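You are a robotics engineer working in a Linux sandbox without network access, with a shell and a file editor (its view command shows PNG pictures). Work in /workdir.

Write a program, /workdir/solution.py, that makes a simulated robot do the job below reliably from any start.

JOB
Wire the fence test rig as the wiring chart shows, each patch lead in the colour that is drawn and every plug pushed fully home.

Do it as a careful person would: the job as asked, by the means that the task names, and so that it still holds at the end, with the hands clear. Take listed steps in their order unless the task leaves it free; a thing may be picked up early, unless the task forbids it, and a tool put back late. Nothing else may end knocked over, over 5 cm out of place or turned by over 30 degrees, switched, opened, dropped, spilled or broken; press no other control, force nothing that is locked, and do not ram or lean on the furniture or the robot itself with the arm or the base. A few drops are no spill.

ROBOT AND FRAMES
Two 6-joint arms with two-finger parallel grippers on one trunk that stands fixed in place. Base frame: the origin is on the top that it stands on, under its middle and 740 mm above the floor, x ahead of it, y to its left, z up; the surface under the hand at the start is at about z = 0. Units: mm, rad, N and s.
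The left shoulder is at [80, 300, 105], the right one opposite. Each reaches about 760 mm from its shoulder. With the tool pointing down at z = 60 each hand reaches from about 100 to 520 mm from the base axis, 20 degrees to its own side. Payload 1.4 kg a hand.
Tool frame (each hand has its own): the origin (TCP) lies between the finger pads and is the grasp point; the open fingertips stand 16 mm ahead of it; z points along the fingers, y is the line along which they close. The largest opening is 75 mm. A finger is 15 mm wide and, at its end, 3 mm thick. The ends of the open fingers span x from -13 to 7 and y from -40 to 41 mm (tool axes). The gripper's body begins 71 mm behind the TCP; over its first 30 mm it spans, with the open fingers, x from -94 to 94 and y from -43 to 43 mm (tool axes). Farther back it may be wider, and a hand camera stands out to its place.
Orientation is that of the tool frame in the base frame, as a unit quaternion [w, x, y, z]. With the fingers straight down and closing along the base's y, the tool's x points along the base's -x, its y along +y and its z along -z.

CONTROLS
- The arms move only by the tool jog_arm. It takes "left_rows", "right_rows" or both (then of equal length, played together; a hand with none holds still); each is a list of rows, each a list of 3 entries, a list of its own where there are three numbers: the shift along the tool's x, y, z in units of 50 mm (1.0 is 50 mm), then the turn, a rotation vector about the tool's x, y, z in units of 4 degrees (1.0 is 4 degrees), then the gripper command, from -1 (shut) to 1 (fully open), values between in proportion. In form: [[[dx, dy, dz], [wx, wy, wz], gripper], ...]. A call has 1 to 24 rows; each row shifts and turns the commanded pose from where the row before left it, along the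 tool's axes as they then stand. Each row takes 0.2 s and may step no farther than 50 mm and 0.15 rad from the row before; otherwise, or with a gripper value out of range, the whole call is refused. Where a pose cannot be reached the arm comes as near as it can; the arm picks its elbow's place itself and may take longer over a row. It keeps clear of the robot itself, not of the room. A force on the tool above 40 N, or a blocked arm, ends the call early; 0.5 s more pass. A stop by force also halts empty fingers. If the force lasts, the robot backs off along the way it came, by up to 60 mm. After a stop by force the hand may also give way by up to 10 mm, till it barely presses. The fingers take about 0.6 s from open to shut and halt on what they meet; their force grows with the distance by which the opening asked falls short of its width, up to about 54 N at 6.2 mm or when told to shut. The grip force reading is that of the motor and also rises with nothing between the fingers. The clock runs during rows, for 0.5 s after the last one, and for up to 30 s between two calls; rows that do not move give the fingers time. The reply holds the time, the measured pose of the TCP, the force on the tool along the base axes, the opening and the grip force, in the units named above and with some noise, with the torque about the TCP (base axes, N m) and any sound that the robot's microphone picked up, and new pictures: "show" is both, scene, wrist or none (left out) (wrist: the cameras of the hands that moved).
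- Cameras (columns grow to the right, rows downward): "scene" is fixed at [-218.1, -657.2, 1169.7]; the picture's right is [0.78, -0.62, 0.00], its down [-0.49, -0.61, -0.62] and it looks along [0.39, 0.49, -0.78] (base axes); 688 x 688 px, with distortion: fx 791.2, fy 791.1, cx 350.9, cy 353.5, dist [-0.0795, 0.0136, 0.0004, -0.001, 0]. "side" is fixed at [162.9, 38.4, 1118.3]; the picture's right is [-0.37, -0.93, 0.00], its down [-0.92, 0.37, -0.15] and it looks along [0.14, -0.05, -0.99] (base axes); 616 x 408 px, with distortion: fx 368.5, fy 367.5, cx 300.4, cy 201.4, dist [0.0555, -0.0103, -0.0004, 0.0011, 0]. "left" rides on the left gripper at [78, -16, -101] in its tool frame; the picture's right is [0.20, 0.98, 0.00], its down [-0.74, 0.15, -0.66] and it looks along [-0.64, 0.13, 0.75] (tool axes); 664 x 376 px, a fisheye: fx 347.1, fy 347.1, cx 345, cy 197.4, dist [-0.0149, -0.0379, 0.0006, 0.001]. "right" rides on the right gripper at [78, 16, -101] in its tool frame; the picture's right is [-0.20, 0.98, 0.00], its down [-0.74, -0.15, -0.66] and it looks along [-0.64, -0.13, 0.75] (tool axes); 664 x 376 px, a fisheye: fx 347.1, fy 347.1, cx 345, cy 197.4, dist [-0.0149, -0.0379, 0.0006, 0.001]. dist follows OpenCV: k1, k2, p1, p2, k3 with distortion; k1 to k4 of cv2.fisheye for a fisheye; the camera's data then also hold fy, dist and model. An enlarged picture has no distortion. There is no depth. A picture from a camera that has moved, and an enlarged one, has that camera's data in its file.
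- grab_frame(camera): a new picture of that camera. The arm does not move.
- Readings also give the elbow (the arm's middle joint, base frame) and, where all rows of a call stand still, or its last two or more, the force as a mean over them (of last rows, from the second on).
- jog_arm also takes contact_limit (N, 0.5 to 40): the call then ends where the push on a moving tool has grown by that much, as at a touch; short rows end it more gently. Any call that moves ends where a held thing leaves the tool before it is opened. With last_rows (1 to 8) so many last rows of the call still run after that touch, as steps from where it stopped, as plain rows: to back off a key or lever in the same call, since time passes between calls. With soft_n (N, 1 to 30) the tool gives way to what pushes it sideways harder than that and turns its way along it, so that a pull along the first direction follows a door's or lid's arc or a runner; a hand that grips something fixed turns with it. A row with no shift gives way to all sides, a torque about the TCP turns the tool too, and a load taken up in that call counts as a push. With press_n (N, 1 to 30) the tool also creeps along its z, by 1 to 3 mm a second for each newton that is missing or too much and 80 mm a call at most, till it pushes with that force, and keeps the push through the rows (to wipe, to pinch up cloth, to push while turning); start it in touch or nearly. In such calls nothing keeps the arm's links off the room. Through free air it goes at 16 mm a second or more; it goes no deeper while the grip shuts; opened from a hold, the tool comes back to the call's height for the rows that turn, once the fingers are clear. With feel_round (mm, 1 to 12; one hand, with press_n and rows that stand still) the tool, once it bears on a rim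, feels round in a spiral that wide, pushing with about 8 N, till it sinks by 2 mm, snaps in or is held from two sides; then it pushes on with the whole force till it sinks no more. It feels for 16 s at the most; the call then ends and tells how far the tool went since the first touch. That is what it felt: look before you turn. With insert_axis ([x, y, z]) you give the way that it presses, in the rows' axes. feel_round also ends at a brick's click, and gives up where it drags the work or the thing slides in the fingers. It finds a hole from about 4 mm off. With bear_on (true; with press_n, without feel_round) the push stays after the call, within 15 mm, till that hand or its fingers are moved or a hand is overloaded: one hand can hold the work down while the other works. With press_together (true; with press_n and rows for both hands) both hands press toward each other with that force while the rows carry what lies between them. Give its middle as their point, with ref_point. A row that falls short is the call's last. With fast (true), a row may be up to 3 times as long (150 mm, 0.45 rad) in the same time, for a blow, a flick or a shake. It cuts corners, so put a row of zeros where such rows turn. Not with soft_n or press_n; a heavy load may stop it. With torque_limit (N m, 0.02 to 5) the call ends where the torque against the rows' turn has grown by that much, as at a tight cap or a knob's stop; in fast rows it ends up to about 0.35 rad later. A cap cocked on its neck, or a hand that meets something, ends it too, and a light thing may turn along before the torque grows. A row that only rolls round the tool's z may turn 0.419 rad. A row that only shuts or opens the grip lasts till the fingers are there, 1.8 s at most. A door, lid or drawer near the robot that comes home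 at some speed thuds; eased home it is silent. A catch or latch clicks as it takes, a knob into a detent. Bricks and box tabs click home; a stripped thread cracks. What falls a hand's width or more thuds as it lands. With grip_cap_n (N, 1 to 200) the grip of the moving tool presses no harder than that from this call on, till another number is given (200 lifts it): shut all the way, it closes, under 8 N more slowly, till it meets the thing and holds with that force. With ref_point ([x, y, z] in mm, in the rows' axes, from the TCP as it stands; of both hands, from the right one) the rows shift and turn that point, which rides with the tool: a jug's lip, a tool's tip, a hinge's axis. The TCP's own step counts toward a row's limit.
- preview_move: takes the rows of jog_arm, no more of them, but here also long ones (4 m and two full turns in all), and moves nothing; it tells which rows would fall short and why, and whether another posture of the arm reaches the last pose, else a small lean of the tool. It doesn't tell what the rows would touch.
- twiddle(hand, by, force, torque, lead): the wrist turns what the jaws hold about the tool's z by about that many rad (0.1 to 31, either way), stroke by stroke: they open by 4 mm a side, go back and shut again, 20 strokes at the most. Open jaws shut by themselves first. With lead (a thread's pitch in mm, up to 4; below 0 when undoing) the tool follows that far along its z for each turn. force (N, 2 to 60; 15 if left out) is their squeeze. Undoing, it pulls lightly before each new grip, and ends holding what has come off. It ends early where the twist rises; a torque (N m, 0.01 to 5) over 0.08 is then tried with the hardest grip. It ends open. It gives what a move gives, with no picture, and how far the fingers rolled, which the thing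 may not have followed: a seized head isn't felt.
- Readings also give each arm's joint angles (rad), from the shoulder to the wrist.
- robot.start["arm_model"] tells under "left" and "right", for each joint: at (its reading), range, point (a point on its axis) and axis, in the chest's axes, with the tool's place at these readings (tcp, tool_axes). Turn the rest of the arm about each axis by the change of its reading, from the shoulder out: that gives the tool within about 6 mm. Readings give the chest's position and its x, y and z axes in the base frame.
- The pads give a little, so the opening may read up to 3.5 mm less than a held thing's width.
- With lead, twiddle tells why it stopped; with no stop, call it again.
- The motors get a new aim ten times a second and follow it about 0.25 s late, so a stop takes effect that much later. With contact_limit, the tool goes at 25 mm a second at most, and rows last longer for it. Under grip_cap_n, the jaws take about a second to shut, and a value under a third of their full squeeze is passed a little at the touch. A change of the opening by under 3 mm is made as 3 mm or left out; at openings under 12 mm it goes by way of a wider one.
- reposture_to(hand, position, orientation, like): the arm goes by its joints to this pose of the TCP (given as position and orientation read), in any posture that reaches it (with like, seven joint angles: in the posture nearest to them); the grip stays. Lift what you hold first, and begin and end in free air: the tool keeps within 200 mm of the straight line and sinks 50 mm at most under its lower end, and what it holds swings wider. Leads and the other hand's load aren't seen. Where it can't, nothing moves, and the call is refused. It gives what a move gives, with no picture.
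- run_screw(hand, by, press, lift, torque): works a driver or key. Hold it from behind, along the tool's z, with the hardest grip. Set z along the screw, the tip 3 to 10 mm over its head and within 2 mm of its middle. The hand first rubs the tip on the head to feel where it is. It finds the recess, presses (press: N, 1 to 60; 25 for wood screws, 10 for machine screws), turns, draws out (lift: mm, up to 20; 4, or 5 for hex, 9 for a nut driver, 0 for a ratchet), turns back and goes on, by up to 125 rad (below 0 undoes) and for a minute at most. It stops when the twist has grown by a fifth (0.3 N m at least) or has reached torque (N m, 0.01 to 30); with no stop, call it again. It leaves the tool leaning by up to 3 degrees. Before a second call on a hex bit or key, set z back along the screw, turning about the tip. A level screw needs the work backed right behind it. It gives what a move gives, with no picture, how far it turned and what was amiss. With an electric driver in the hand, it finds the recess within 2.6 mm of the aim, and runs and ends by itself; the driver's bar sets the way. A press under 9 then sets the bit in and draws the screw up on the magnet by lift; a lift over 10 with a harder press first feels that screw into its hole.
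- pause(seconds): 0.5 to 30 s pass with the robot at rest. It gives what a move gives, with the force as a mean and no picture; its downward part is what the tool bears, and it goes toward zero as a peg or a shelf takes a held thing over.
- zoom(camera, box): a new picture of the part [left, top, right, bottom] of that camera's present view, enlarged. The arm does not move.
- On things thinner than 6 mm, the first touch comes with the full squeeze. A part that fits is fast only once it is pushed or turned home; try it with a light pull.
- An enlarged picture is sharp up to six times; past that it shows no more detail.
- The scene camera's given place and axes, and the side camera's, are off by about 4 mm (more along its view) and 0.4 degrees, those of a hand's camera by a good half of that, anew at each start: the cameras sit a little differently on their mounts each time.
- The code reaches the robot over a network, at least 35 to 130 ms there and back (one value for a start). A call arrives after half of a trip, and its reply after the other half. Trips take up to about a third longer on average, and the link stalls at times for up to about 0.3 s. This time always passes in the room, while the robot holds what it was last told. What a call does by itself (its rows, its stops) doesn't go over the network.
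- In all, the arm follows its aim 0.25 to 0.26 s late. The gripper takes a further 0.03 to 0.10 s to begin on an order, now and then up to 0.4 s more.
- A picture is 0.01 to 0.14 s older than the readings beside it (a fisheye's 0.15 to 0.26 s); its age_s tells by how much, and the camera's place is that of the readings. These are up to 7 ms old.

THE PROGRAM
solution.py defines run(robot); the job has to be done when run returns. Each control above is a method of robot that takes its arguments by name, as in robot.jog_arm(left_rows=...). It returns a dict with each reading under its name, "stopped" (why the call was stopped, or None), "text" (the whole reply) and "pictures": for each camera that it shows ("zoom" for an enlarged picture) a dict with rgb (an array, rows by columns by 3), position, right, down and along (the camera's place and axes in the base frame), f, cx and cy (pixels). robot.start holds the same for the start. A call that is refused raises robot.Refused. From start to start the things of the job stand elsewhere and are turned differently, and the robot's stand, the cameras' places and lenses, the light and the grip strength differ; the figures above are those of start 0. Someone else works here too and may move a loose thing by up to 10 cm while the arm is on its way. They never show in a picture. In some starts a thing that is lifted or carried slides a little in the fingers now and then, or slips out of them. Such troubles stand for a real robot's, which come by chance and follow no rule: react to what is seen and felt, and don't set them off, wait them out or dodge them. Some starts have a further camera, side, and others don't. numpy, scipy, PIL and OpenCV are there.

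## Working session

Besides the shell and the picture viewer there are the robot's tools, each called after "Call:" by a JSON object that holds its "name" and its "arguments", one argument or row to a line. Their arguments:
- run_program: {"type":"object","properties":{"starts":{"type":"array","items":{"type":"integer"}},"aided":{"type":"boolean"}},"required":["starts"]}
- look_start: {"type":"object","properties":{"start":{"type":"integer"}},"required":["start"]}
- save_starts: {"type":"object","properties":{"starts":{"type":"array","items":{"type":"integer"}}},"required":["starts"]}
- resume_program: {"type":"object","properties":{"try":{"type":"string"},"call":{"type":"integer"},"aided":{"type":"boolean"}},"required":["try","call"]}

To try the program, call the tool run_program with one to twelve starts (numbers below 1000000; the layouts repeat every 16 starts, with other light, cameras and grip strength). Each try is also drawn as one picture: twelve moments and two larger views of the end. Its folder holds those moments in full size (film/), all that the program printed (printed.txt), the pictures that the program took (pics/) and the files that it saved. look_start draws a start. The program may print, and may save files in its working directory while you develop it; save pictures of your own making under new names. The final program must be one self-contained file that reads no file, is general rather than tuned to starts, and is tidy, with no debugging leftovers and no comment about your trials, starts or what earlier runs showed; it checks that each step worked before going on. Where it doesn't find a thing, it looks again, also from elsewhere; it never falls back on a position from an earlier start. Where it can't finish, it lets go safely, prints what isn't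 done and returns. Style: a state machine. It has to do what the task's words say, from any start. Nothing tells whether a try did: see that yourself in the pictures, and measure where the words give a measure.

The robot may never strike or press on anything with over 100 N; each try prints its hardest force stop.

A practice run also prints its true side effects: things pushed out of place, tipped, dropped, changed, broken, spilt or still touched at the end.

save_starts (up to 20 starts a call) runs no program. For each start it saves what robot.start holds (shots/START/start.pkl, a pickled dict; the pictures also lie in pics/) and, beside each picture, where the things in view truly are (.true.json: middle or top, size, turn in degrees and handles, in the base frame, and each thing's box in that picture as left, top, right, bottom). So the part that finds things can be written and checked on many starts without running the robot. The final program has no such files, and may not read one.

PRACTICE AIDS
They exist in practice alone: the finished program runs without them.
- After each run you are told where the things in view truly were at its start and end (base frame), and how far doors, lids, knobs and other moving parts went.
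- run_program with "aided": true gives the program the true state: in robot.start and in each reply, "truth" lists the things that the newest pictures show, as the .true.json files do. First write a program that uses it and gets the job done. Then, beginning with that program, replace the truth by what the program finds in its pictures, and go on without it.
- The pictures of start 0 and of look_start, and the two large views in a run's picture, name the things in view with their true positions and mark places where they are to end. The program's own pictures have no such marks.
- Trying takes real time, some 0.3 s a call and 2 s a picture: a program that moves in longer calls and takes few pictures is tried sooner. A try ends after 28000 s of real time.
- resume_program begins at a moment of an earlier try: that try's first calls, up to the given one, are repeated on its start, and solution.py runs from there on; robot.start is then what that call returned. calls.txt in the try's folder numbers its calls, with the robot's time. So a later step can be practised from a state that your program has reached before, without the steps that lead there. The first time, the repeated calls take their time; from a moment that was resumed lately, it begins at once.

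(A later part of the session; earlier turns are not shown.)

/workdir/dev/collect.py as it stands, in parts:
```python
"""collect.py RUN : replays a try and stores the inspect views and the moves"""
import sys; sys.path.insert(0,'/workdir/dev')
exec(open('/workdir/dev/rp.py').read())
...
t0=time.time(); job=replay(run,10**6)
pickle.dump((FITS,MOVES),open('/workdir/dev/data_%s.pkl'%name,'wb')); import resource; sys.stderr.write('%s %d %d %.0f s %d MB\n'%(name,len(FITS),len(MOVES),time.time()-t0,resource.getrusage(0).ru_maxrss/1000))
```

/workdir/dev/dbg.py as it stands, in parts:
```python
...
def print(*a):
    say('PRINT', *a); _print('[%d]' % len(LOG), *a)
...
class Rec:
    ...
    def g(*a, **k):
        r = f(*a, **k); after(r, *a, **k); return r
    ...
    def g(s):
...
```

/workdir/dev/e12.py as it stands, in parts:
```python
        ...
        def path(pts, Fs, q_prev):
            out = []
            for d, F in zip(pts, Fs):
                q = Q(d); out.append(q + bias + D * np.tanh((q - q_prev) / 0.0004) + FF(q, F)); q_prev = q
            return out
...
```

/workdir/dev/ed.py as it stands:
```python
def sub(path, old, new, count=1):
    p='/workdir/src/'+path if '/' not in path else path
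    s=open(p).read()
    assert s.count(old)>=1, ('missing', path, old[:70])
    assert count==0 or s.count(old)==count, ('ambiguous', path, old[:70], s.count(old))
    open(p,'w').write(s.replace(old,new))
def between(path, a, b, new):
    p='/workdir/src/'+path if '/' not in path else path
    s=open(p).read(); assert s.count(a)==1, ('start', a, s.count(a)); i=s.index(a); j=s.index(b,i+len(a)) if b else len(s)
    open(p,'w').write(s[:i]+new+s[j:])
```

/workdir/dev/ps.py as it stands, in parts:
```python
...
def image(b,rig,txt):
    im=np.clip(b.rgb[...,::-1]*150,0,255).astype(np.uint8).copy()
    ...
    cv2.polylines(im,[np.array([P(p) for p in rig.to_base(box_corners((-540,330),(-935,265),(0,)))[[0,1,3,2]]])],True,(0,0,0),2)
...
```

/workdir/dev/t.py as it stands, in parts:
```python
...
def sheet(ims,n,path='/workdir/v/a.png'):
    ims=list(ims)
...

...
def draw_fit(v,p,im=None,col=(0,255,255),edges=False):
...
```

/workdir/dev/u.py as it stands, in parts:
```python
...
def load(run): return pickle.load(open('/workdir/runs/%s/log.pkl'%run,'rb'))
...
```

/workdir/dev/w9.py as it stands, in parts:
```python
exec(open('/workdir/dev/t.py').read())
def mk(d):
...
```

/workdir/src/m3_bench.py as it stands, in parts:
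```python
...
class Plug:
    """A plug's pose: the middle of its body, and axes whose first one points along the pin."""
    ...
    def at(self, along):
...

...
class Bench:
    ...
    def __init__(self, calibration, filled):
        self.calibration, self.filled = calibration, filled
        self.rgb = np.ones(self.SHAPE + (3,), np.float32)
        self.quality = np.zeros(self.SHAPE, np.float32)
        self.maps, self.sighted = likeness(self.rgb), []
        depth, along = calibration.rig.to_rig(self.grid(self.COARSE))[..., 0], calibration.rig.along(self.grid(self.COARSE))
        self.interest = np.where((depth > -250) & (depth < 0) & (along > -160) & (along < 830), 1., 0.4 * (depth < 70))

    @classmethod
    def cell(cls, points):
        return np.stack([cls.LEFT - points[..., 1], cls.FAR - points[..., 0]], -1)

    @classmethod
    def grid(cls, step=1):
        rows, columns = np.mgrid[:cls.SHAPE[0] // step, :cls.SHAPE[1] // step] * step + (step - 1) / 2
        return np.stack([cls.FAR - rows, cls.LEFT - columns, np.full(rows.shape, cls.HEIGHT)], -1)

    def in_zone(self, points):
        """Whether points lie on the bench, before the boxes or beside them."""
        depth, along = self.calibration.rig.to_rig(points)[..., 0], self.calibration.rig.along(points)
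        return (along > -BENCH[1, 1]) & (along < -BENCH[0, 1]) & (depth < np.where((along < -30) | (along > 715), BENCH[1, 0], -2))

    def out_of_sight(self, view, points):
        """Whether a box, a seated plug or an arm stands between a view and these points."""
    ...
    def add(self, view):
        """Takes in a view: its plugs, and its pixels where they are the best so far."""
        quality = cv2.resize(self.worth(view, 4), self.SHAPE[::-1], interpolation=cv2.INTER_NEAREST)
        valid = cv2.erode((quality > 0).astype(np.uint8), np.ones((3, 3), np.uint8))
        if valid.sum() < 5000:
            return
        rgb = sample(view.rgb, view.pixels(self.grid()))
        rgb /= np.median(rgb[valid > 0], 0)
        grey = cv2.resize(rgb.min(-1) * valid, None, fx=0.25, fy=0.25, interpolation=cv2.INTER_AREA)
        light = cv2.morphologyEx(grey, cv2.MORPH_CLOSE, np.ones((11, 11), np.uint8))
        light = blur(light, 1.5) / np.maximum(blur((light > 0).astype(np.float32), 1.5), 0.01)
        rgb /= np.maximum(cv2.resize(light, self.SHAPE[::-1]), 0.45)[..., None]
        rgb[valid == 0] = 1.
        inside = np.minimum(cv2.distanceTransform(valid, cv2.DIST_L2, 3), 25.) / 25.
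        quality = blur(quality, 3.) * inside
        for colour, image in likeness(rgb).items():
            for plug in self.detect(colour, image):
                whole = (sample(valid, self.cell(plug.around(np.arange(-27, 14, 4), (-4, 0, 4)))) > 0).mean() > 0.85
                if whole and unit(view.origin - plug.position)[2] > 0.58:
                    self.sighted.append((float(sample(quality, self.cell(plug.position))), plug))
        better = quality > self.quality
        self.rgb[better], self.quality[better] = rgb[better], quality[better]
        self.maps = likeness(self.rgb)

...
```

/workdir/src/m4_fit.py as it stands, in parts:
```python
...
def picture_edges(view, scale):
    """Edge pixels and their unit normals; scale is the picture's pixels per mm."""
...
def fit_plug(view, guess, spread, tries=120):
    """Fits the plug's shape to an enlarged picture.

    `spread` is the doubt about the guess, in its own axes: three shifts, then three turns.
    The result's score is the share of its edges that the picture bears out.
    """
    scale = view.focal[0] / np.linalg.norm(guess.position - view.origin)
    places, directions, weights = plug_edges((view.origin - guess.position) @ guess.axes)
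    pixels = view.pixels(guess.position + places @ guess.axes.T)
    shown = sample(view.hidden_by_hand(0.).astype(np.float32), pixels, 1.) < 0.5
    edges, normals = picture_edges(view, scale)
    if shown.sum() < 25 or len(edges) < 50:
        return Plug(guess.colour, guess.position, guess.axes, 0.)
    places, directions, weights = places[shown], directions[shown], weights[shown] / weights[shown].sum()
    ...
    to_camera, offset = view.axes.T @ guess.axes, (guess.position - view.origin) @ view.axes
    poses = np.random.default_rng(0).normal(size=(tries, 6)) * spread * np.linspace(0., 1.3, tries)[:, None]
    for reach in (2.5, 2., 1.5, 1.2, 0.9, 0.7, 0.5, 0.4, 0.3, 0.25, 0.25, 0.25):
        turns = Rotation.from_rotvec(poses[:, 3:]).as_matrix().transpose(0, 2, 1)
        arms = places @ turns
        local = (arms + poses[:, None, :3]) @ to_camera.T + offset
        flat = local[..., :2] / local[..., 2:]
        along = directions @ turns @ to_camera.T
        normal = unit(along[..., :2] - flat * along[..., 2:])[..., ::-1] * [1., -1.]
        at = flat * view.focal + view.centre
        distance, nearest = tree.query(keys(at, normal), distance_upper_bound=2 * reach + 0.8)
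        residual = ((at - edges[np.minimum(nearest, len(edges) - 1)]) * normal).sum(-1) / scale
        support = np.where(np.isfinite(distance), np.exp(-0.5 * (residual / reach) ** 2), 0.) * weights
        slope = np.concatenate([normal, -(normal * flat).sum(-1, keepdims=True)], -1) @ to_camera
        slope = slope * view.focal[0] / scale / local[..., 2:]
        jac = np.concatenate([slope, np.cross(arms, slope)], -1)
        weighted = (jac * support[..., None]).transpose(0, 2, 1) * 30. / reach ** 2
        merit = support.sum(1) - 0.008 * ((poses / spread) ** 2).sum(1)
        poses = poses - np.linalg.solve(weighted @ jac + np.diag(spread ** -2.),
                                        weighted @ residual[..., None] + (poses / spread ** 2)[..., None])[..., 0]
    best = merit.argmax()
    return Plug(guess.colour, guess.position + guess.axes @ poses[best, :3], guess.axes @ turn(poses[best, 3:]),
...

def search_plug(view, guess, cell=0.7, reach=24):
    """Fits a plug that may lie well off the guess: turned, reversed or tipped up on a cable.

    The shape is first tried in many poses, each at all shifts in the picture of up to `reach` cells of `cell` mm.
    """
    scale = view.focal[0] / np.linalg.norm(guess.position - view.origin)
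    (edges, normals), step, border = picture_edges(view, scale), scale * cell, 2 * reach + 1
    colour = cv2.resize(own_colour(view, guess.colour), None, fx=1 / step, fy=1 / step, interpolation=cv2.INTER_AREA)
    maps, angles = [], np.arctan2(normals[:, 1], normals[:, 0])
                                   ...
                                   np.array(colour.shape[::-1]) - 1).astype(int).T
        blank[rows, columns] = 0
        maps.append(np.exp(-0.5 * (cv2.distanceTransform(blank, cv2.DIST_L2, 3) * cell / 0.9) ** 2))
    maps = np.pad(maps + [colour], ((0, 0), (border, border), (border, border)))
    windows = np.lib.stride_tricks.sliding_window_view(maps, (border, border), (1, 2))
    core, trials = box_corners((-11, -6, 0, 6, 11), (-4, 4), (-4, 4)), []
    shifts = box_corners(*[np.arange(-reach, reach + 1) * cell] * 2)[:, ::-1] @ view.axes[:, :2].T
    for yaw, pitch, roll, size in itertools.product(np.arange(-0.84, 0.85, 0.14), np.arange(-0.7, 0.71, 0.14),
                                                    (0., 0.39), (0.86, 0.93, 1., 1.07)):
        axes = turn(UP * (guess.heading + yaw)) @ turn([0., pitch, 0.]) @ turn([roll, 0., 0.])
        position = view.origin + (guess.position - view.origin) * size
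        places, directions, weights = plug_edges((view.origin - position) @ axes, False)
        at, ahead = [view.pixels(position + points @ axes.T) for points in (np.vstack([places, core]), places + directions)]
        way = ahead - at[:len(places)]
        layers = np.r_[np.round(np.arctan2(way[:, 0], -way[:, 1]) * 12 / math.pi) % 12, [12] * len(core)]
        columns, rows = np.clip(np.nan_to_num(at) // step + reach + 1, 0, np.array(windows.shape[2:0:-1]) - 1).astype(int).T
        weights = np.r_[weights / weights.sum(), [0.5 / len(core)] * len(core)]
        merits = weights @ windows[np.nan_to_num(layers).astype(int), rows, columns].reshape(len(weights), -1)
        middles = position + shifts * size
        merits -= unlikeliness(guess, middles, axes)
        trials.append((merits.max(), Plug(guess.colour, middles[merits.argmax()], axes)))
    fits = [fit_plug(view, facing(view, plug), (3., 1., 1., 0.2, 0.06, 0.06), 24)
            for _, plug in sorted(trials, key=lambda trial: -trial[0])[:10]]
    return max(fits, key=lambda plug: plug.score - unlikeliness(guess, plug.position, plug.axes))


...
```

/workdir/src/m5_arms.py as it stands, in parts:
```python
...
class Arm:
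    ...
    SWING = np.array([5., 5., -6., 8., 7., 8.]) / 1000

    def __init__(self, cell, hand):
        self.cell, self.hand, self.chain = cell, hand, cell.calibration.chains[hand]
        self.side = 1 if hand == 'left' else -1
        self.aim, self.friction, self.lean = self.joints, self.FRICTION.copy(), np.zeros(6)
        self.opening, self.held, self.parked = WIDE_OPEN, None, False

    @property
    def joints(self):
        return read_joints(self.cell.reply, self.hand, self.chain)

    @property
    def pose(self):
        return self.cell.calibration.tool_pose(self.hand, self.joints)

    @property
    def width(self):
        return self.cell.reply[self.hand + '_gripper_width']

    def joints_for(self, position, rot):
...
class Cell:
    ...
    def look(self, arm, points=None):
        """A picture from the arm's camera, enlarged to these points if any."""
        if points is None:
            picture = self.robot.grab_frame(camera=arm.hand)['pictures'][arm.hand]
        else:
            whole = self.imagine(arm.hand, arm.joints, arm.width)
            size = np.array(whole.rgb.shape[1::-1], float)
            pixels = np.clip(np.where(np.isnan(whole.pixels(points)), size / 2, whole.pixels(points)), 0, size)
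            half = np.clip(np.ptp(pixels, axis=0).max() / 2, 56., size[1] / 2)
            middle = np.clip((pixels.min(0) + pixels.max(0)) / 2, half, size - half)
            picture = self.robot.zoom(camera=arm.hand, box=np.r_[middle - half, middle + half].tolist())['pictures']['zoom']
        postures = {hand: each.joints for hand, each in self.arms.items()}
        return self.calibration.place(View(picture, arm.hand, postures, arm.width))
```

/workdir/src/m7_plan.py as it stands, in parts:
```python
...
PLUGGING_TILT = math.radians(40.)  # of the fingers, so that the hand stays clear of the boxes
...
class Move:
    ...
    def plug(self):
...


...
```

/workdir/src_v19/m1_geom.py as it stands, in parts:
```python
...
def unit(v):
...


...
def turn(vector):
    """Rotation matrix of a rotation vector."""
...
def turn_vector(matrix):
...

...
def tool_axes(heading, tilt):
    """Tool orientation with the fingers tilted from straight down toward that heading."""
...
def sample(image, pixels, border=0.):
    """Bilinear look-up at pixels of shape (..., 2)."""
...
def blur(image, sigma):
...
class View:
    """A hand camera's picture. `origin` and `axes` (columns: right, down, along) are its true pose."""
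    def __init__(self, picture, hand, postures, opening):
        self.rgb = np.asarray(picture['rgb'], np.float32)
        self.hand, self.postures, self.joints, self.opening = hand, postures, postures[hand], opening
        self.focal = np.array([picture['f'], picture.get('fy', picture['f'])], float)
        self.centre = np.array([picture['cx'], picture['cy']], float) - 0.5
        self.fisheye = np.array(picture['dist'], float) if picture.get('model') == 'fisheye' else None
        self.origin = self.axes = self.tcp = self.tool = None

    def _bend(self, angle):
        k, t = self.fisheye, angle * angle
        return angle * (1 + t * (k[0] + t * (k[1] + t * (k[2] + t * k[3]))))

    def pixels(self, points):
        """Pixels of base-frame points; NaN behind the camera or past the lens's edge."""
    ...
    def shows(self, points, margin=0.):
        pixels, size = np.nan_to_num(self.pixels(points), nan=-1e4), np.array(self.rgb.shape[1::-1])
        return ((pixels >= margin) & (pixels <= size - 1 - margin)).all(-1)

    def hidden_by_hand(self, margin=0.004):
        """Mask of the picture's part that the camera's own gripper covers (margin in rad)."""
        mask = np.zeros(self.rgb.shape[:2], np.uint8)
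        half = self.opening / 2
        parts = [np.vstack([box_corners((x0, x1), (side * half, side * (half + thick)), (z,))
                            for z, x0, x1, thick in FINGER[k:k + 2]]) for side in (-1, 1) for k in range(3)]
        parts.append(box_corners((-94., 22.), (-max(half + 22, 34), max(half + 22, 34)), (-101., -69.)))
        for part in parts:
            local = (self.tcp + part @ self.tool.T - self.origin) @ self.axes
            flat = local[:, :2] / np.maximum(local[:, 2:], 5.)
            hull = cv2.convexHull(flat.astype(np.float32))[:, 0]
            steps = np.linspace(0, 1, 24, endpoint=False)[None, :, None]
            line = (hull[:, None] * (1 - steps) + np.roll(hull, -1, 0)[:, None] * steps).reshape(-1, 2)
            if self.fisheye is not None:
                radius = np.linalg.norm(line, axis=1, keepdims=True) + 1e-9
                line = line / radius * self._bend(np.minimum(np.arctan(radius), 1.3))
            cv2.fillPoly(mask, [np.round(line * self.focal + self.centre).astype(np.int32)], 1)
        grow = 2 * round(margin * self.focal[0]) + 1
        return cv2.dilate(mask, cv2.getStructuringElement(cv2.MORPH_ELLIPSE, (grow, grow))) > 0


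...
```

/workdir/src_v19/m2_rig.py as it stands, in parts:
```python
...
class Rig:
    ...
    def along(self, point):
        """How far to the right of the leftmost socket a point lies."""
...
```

```bash
cd /workdir; rm -rf src_v20; cp -r src src_v20; grep -n "\.rgb" src/*.py | grep -v "m3_bench.*self.rgb" | cut -c1-150
python - <<'E'
import sys; sys.path.insert(0,'/workdir/dev')
from ed import *
# lighter views
sub('m1_geom.py',"        self.rgb = np.asarray(picture['rgb'], np.float32)\n","        self.image = np.asarray(picture['rgb'])\n        self.size = np.array(self.image.shape[1::-1])\n")
sub('m1_geom.py',"    def _bend(self, angle):","    @property\n    def rgb(self):\n        return self.image.astype(np.float32)\n\n    def _bend(self, angle):")
sub('m1_geom.py',"""        pixels, size = np.nan_to_num(self.pixels(points), nan=-1e4), np.array(self.rgb.shape[1::-1])
        return ((pixels >= margin) & (pixels <= size - 1 - margin)).all(-1)""","""        pixels = np.nan_to_num(self.pixels(points), nan=-1e4)
        return ((pixels >= margin) & (pixels <= self.size - 1 - margin)).all(-1)""")
sub('m1_geom.py',"np.zeros(self.rgb.shape[:2], np.uint8)","np.zeros(self.image.shape[:2], np.uint8)")
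sub('m5_arms.py',"size = np.array(whole.rgb.shape[1::-1], float)","size = whole.size")
sub('m3_bench.py',"""        rgb = sample(view.rgb, view.pixels(self.grid()))
        rgb /= np.median(rgb[valid > 0], 0)
""","""        rgb, (rows, columns) = np.ones_like(self.rgb), np.nonzero(valid)
        seen = sample(view.rgb, view.pixels(self.place(rows, columns)))
        rgb[rows, columns] = seen / np.median(seen, 0)
""")
sub('m3_bench.py',"""    @classmethod
    def grid(cls, step=1):
        rows, columns = np.mgrid[:cls.SHAPE[0] // step, :cls.SHAPE[1] // step] * step + (step - 1) / 2
        return np.stack([cls.FAR - rows, cls.LEFT - columns, np.full(rows.shape, cls.HEIGHT)], -1)
""","""    @classmethod
    def place(cls, rows, columns):
        return np.stack([cls.FAR - rows, cls.LEFT - columns, np.full(rows.shape, cls.HEIGHT)], -1)

    @classmethod
    def grid(cls, step):
        return cls.place(*np.mgrid[:cls.SHAPE[0] // step, :cls.SHAPE[1] // step] * step + (step - 1) / 2)
""")
# foreshortened edges count for little
sub('m4_fit.py',"""        normal = unit(along[..., :2] - flat * along[..., 2:])[..., ::-1] * [1., -1.]
""","""        run = along[..., :2] - flat * along[..., 2:]
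        normal, length = unit(run)[..., ::-1] * [1., -1.], np.minimum(np.linalg.norm(run, axis=-1) / 0.2, 1.)
""")
sub('m4_fit.py',"0.) * weights\n","0.) * weights * length\n")
sub('m4_fit.py',"    The result's score is the share of its edges that the picture bears out.\n","    The result's score is the share of its edges that the picture bears out; those seen end on prove nothing.\n")
sub('m4_fit.py',"        weights = np.r_[weights / weights.sum(), [0.5 / len(core)] * len(core)]\n","        length = np.minimum(np.nan_to_num(np.linalg.norm(way, axis=1)) / scale / 0.2, 1.)\n        weights = np.r_[weights * length / weights.sum(), [0.5 / len(core)] * len(core)]\n")
sub('m4_fit.py',"(0.86, 0.93, 1., 1.07)","(0.86, 0.93, 1., 1.07, 1.14)")
E
cat > dev/f1.py <<'E'
exec(open('/workdir/dev/t.py').read())
def mk(d):
    v=View.__new__(View); d=dict(d); r=d.pop('rgb'); v.__dict__.update(d); v.image=cv2.imdecode(np.frombuffer(r,np.uint8),1) if isinstance(r,bytes) else r; v.size=np.array(v.image.shape[1::-1]); return v
def fits(run,state=None,ns=None):
    F,M=pickle.load(open('/workdir/dev/data_%s.pkl'%run,'rb')); seen=set()
    for f in F:
        if f['view'] is not None and (state is None or f['state']==state) and (ns is None or f['n'] in ns) and (f['n'] not in seen or f['state']=='check'):
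            seen.add(f['n']); yield f,mk(f['view']),Plug(*f['guess']),Plug(*f['result'])
def dif(p,g): return np.r_[(p.position-g.position)@g.axes,np.degrees(turn_vector(g.axes.T@p.axes))].round(1)
def tile(v,p,t,s=380):
    im=draw_fit(v,p)[::-1,::-1]; im=cv2.resize(im,(s,s),interpolation=cv2.INTER_AREA); cv2.putText(im,'%s %.2f'%(t,p.score),(5,20),0,0.6,(0,255,255),2); return im
E
cat /tmp/c1.txt /tmp/c2.txt | grep " MB"
```

```text
src/m1_geom.py:133:        self.rgb = np.asarray(picture['rgb'], np.float32)
src/m1_geom.py:169:        pixels, size = np.nan_to_num(self.pixels(points), nan=-1e4), np.array(self.rgb.shape[1::-1])
src/m1_geom.py:174:        mask = np.zeros(self.rgb.shape[:2], np.uint8)
src/m2_rig.py:72:    red, discs = colour_maps(view.rgb)['red'], []
src/m2_rig.py:73:    blue = (view.rgb[..., 2] - view.rgb[..., 0]) / (view.rgb.sum(-1) + 30.) > 0.12
src/m2_rig.py:96:    patch = blur(sample(view.rgb, face_pixels(view, rig, middle + np.stack(np.meshgrid(line, line), -1))), 1.5)
src/m2_rig.py:149:    white = sample(view.rgb.min(-1), pixels)
src/m2_rig.py:179:    patches = [np.log(sample(view.rgb.max(-1), view.pixels(view.tcp + plane @ view.tool.T)) + 20.) for view in views]
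src/m3_bench.py:128:        rgb = sample(view.rgb, view.pixels(self.grid()))
src/m4_fit.py:29:    smooth = np.log(blur(view.rgb, max(1., 0.12 * scale)) + 25.)
src/m4_fit.py:132:    share = likeness(view.rgb / np.percentile(view.rgb.min(-1), 80))[colour]
src/m4_fit.py:153:    rgb = sample(view.rgb, view.pixels(plug.position + box_corners(np.arange(-10, 11, 2), (-3, 0, 3), (0, 3))))
src/m4_fit.py:157:    return plug.colour == 'black' and np.median(rgb) < 0.8 * np.percentile(view.rgb.min(-1), 85)
src/m5_arms.py:235:            size = np.array(whole.rgb.shape[1::-1], float)
020_start1 65 29 200 s 653 MB
020_start10 63 23 167 s 646 MB
020_start12 63 26 234 s 657 MB
```

```bash
cd /workdir; sleep 45; cat /tmp/c1.txt | grep " MB"; cat > dev/f2.py <<'E'
exec(open('/workdir/dev/f1.py').read())
ims=[]
for run,ns in (('019_start2',(278,300,431,466,599,700,320)),('020_start1',(565,573,577,585,672))):
    for f,v,g,r in fits(run,'aim',ns):
        t=time.process_time(); a=fit_plug(v,g,(3., 0.6, 3., 0.2, 0.12, 0.015)); b=fit_plug(v,g,(8., 1.5, 6., 0.2, 0.3, 0.05),900)
        print(run,f['n'],'old %.2f narrow %.2f wide %.2f'%(r.score,a.score,b.score),dif(b,g),'%.1f s'%(time.process_time()-t)); ims.append(tile(v,b,str(f['n'])))
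sheet(ims,4,'/workdir/v/b.jpg')
E
python dev/f2.py
```

```text
020_start1 65 29 200 s 653 MB
019_start2 61 28 200 s 631 MB
019_start2 278 old 0.59 narrow 0.58 wide 0.84 [-1.5  1.6  0.7 -1.8  0.2 -1.8] 1.9 s
019_start2 300 old 0.62 narrow 0.53 wide 0.88 [ 0.1  1.7  1.3  8.2 -0.2 -1.4] 1.8 s
019_start2 320 old 0.89 narrow 0.89 wide 0.89 [-2.5 -0.1  2.7 -1.3 -0.4  0.1] 0.9 s
019_start2 431 old 0.69 narrow 0.69 wide 0.89 [-0.6  1.8  1.1 -7.6  0.1 -1.4] 1.2 s
019_start2 466 old 0.66 narrow 0.66 wide 0.87 [ 0.1  1.8  1.8 -6.1  0.9 -1.6] 1.2 s
019_start2 599 old 0.55 narrow 0.55 wide 0.85 [-4.1  1.7  2.7 -6.   2.1 -1.4] 1.2 s
019_start2 700 old 0.64 narrow 0.63 wide 0.88 [-1.9  1.5  0.7 15.3  0.9 -0.8] 1.1 s
020_start1 565 old 0.64 narrow 0.54 wide 0.73 [17.1  0.5  1.1  5.9  5.7 -0.8] 1.2 s
020_start1 573 old 0.57 narrow 0.52 wide 0.62 [14.3 -0.4  0.7 -5.1 13.  -1.2] 1.0 s
020_start1 577 old 0.64 narrow 0.51 wide 0.67 [ 14.7   0.9  -3.7 -11.   13.5   3.8] 0.8 s
020_start1 585 old 0.73 narrow 0.62 wide 0.69 [ 3.9 -0.2 -2.8 -0.6 10.9  0.6] 0.7 s
020_start1 672 old 0.84 narrow 0.84 wide 0.84 [-1.   0.3  1.8 -3.1 -1.4 -0.4] 1.1 s
```

View /workdir/v/b.jpg

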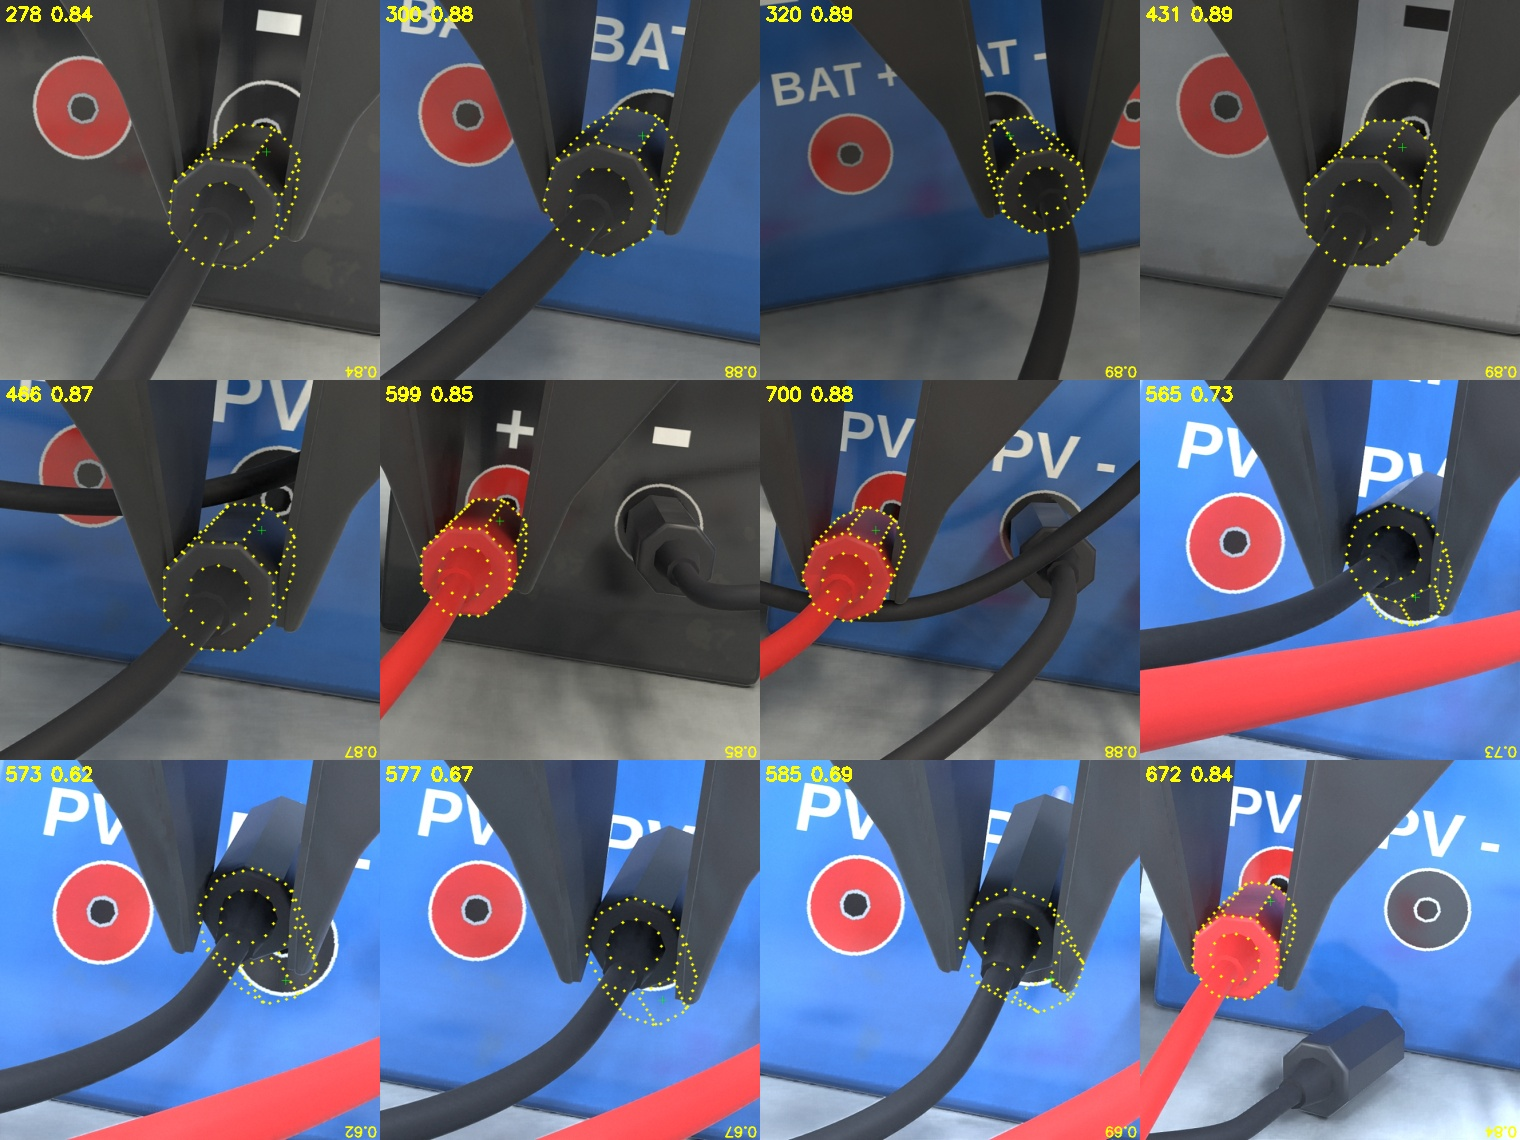

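```bash
cd /workdir; python - <<'E'
import sys; sys.path.insert(0,'/workdir/dev')
from ed import *
sub('m4_fit.py',"def search_plug(view, guess,",'''def fit_held(view, guess):
    """Fits a plug in the fingers, where it may have slid or tipped."""
    fits = [fit_plug(view, guess, (3., 1., 3., 0.2, 0.12, 0.025))]
    for angle in np.arange(-0.75, 0.76, 0.25) if fits[0].score < 0.78 else []:
        tipped = Plug(guess.colour, guess.position, turn(view.tool[:, 1] * angle) @ guess.axes)
        rough = fit_plug(view, tipped, (9., 1.5, 5., 0.2, 0.12, 0.04), 200)
        fits.append(fit_plug(view, rough, (2., 1., 2., 0.2, 0.06, 0.02), 24))
    return max(fits, key=lambda plug: plug.score)


def search_plug(view, guess,''')
E
cat > dev/f2.py <<'E'
exec(open('/workdir/dev/f1.py').read())
ims=[]
for run,ns in (('019_start2',(278,300,431,466,599,700,320)),('020_start1',(565,573,577,585,672))):
    for f,v,g,r in fits(run,'aim',ns):
        t=time.process_time(); b=fit_held(v,g)
        print(run,f['n'],'old %.2f new %.2f'%(r.score,b.score),dif(b,g),((b.position-v.tcp)@v.tool@tool_axes(0,PLUGGING_TILT).T).round(1),'%.1f s'%(time.process_time()-t))
        if run[:3]=='020' and f['n']<600: ims.append(tile(v,b,str(f['n'])))
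for run,ns in (('020_start1',(558,)),('020_start12',(632,583,410))):
    for f,v,g,r in fits(run,'inspect',ns):
        t=time.process_time(); a=fit_plug(v,g,(3.5, 3., 2., 0.2, 0.06, 0.09)); b=search_plug(v,g); print(run,f['n'],'%.2f %.2f'%(a.score,b.score),dif(b,g),'%.1f s'%(time.process_time()-t)); ims.append(tile(v,b,str(f['n'])))
sheet(ims,4,'/workdir/v/b.jpg')
E
python dev/f2.py
```

```text
019_start2 278 old 0.59 new 0.84 [-1.1  1.6  0.6 -2.   0.1 -1.7] [  8.9   1.6 -13. ] 0.3 s
019_start2 300 old 0.62 new 0.87 [-0.2  1.7  1.4  8.3  0.  -1.2] [ 11.3   1.7 -12.6] 0.2 s
019_start2 320 old 0.89 new 0.89 [-2.2 -0.1  2.6 -1.4 -0.5  0.1] [ 9.7 -0.1 -9.8] 0.2 s
019_start2 431 old 0.69 new 0.86 [-2.   1.6  1.5 -7.4  0.8 -1. ] [  9.3   1.6 -12.3] 0.3 s
019_start2 466 old 0.66 new 0.87 [ 0.1  1.8  1.8 -6.1  0.9 -1.5] [ 11.9   1.8 -12.7] 0.3 s
019_start2 599 old 0.55 new 0.84 [-3.6  1.7  2.5 -5.9  2.  -1.3] [  5.4   1.7 -12. ] 0.2 s
019_start2 700 old 0.64 new 0.88 [-1.7  1.5  0.7 15.3  0.8 -0.8] [  9.9   1.5 -12.5] 0.2 s
020_start1 565 old 0.64 new 0.85 [ 11.4  -0.6   6.7  11.  -20.8  -1.7] [23.7 -0.6 -9.6] 2.4 s
020_start1 573 old 0.57 new 0.83 [ 13.5  -2.9  11.  -13.3 -29.7 -16.9] [25.4  0.2 -7.3] 2.4 s
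020_start1 577 old 0.64 new 0.70 [  7.9  -1.    2.1  -5.1 -13.   -4.9] [ 22.4   1.5 -10.7] 2.2 s
020_start1 585 old 0.73 new 0.77 [ 10.7  -5.1   7.6   4.  -34.3 -24.5] [25.2  0.7 -5.3] 2.4 s
020_start1 672 old 0.84 new 0.84 [-0.9  0.3  1.7 -3.2 -1.3 -0.5] [10.7  0.3 -9.1] 0.1 s
020_start1 558 0.60 0.71 [  -0.    -2.3    2.2  -18.4   23.2 -171.3] 3.3 s
020_start12 410 0.42 0.87 [ -14.5   -7.7    1.7    1.8   -3.6 -166.6] 3.6 s
020_start12 583 0.53 0.85 [-16.8   1.8   6.1   0.3  -7.7  -1.9] 3.4 s
020_start12 632 0.81 0.80 [ 3.1  1.7  4.4 -2.2 -2.7  0.1] 3.4 s
```

View /workdir/v/b.jpg

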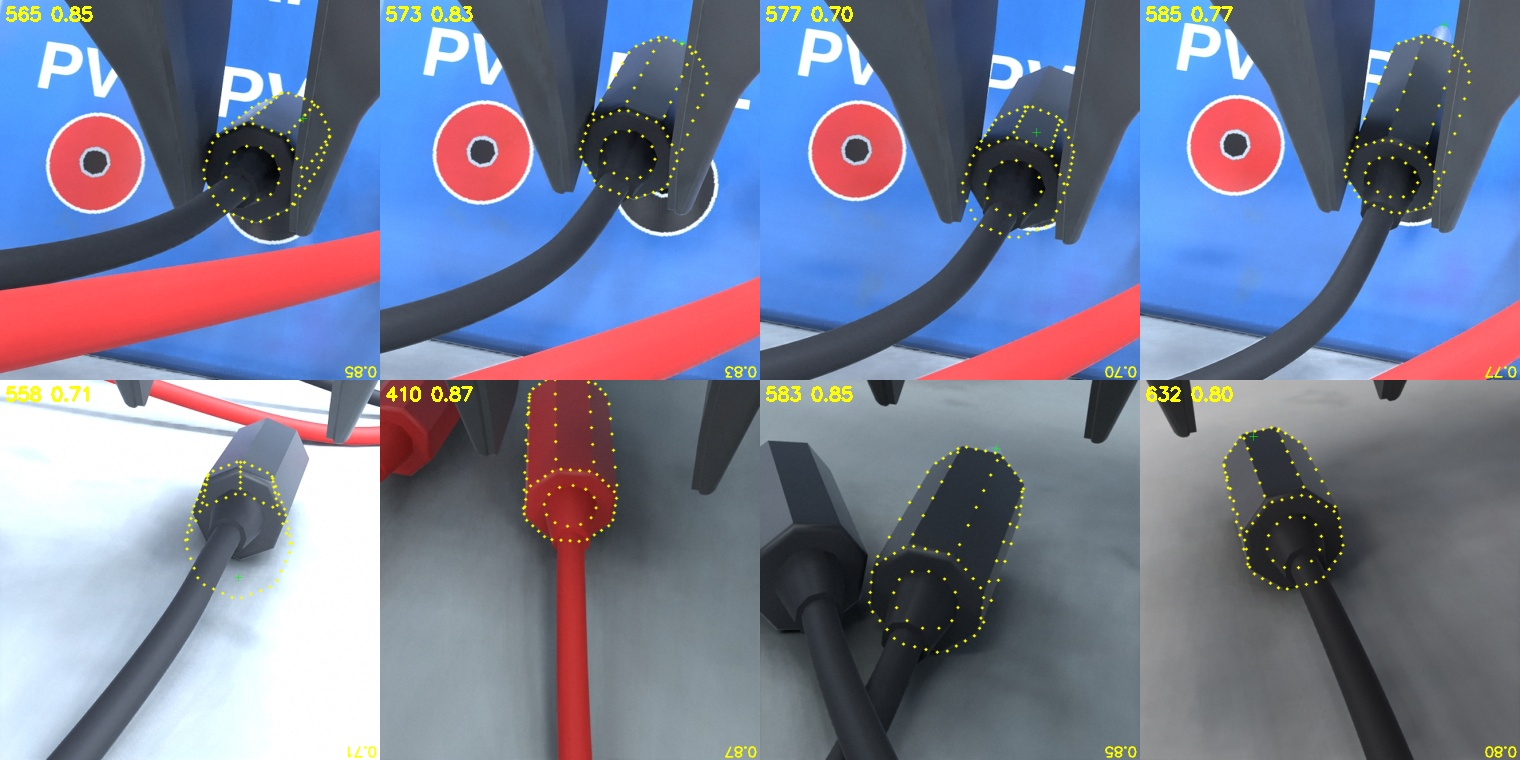

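```bash
cd /workdir; cat > dev/f3.py <<'E'
exec(open('/workdir/dev/f1.py').read())
ims=[]
for run,ns in (('020_start1',(558,542,520,689)),):
    for f,v,g,r in fits(run,'inspect',ns):
        best=max((fit_plug(v,Plug(g.colour,g.at(d),g.axes),(3.5, 3., 2., 0.2, 0.06, 0.09)) for d in (0,6,12,18)),key=lambda p:p.score); print(f['n'],best.score,dif(best,g),best.position,(v.image.min(-1)>250).mean(),len(picture_edges(v,v.focal[0]/np.linalg.norm(g.position-v.origin))[0]))
        ims.append(cv2.resize(draw_fit(v,best,edges=True)[::-1,::-1],(440,440),interpolation=cv2.INTER_AREA))
sheet(ims,4,'/workdir/v/b.jpg')
E
python dev/f3.py
```

```text
520 0.8764534223929512 [-1.3  2.3  3.7  0.5 -0.4 -1.2] [322.46 327.33  10.56] 0.0 14304
542 0.9183962284383673 [-2.7 -0.   2.4  7.4 -0.3  0.5] [384.72 228.94   9.28] 0.006318950500798374 14113
558 0.8783710877418405 [14.4 -2.5  3.3 12.  -0.7 -2.1] [286.95 198.86  10.24] 0.34385206488605025 23298
689 0.8771751575838178 [-1.7  3.5  3.9 -4.4 -0.3  0.4] [313.18 327.53  10.83] 0.05677756205545072 14079
```

View /workdir/v/b.jpg

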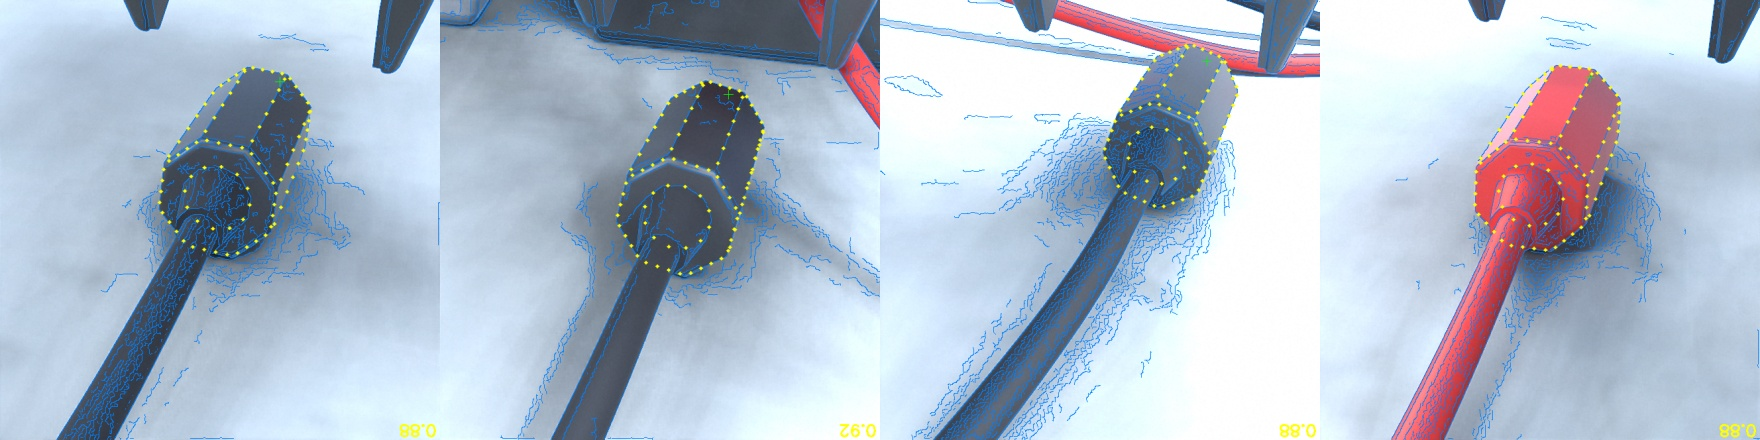

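```bash
cd /workdir; python - <<'E'
import sys; sys.path.insert(0,'/workdir/dev')
from ed import *
between('m4_fit.py','def picture_edges(','def fit_plug(','''def picture_edges(view, scale):
    """Sharp edges' pixels and unit normals, leaving soft shadows out; scale is the picture's pixels per mm."""
    smooth = np.log(blur(view.rgb, max(1., 0.12 * scale)) + 25.)
    dx, dy = cv2.Sobel(smooth, cv2.CV_32F, 1, 0), cv2.Sobel(smooth, cv2.CV_32F, 0, 1)
    strength = np.hypot(dx, dy)
    channel = strength.argmax(-1)[..., None]
    dx, dy = np.take_along_axis(dx, channel, -1)[..., 0], np.take_along_axis(dy, channel, -1)[..., 0]
    gain = 100. / max(np.median(strength.max(-1)), 0.004)
    dx16, dy16 = [np.clip(d * gain, -2e4, 2e4).astype(np.int16) for d in (dx, dy)]
    rows, columns = np.nonzero(cv2.Canny(dx16, dy16, 170, 330, L2gradient=True))
    slopes = np.stack([dx, dy], -1)
    slopes, broad = slopes[rows, columns], blur(slopes, 0.5 * scale)[rows, columns]
    sharp = (slopes ** 2).sum(1) > SHARP * (slopes * broad).sum(1)
    return np.stack([columns, rows], 1)[sharp].astype(float), unit(slopes[sharp])


''')
E
cat > dev/f3.py <<'E'
exec(open('/workdir/dev/f1.py').read())
ims=[]
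for SHARP in (1.6,2.2):
  for run,ns in (('020_start1',(558,542,520,689)),):
    for f,v,g,r in fits(run,'inspect',ns):
        best=search_plug(v,g); print(SHARP,f['n'],'%.2f'%best.score,dif(best,g),len(picture_edges(v,v.focal[0]/np.linalg.norm(g.position-v.origin))[0]))
        ims.append(cv2.resize(draw_fit(v,best,edges=True)[::-1,::-1],(440,440),interpolation=cv2.INTER_AREA))
sheet(ims,4,'/workdir/v/b.jpg')
E
python dev/f3.py
```

```text
1.6 520 0.88 [-4.6  1.9  5.1  0.6  0.9 -0.7] 10302
1.6 542 0.91 [-2.6 -0.   2.3  7.4 -0.3  0.5] 10269
1.6 558 0.92 [12.8 -2.6  4.  12.7  0.1 -1.9] 14065
1.6 689 0.87 [-1.6  3.6  3.9 -4.3 -0.4  0.4] 7955
2.2 520 0.88 [-4.6  1.9  5.   0.5  0.9 -0.6] 7852
2.2 542 0.91 [-2.6 -0.   2.3  7.4 -0.3  0.5] 7958
2.2 558 0.91 [12.8 -2.7  4.  12.2  0.2 -2. ] 10376
2.2 689 0.88 [-1.6  3.6  3.9 -4.3 -0.4  0.4] 6333
```

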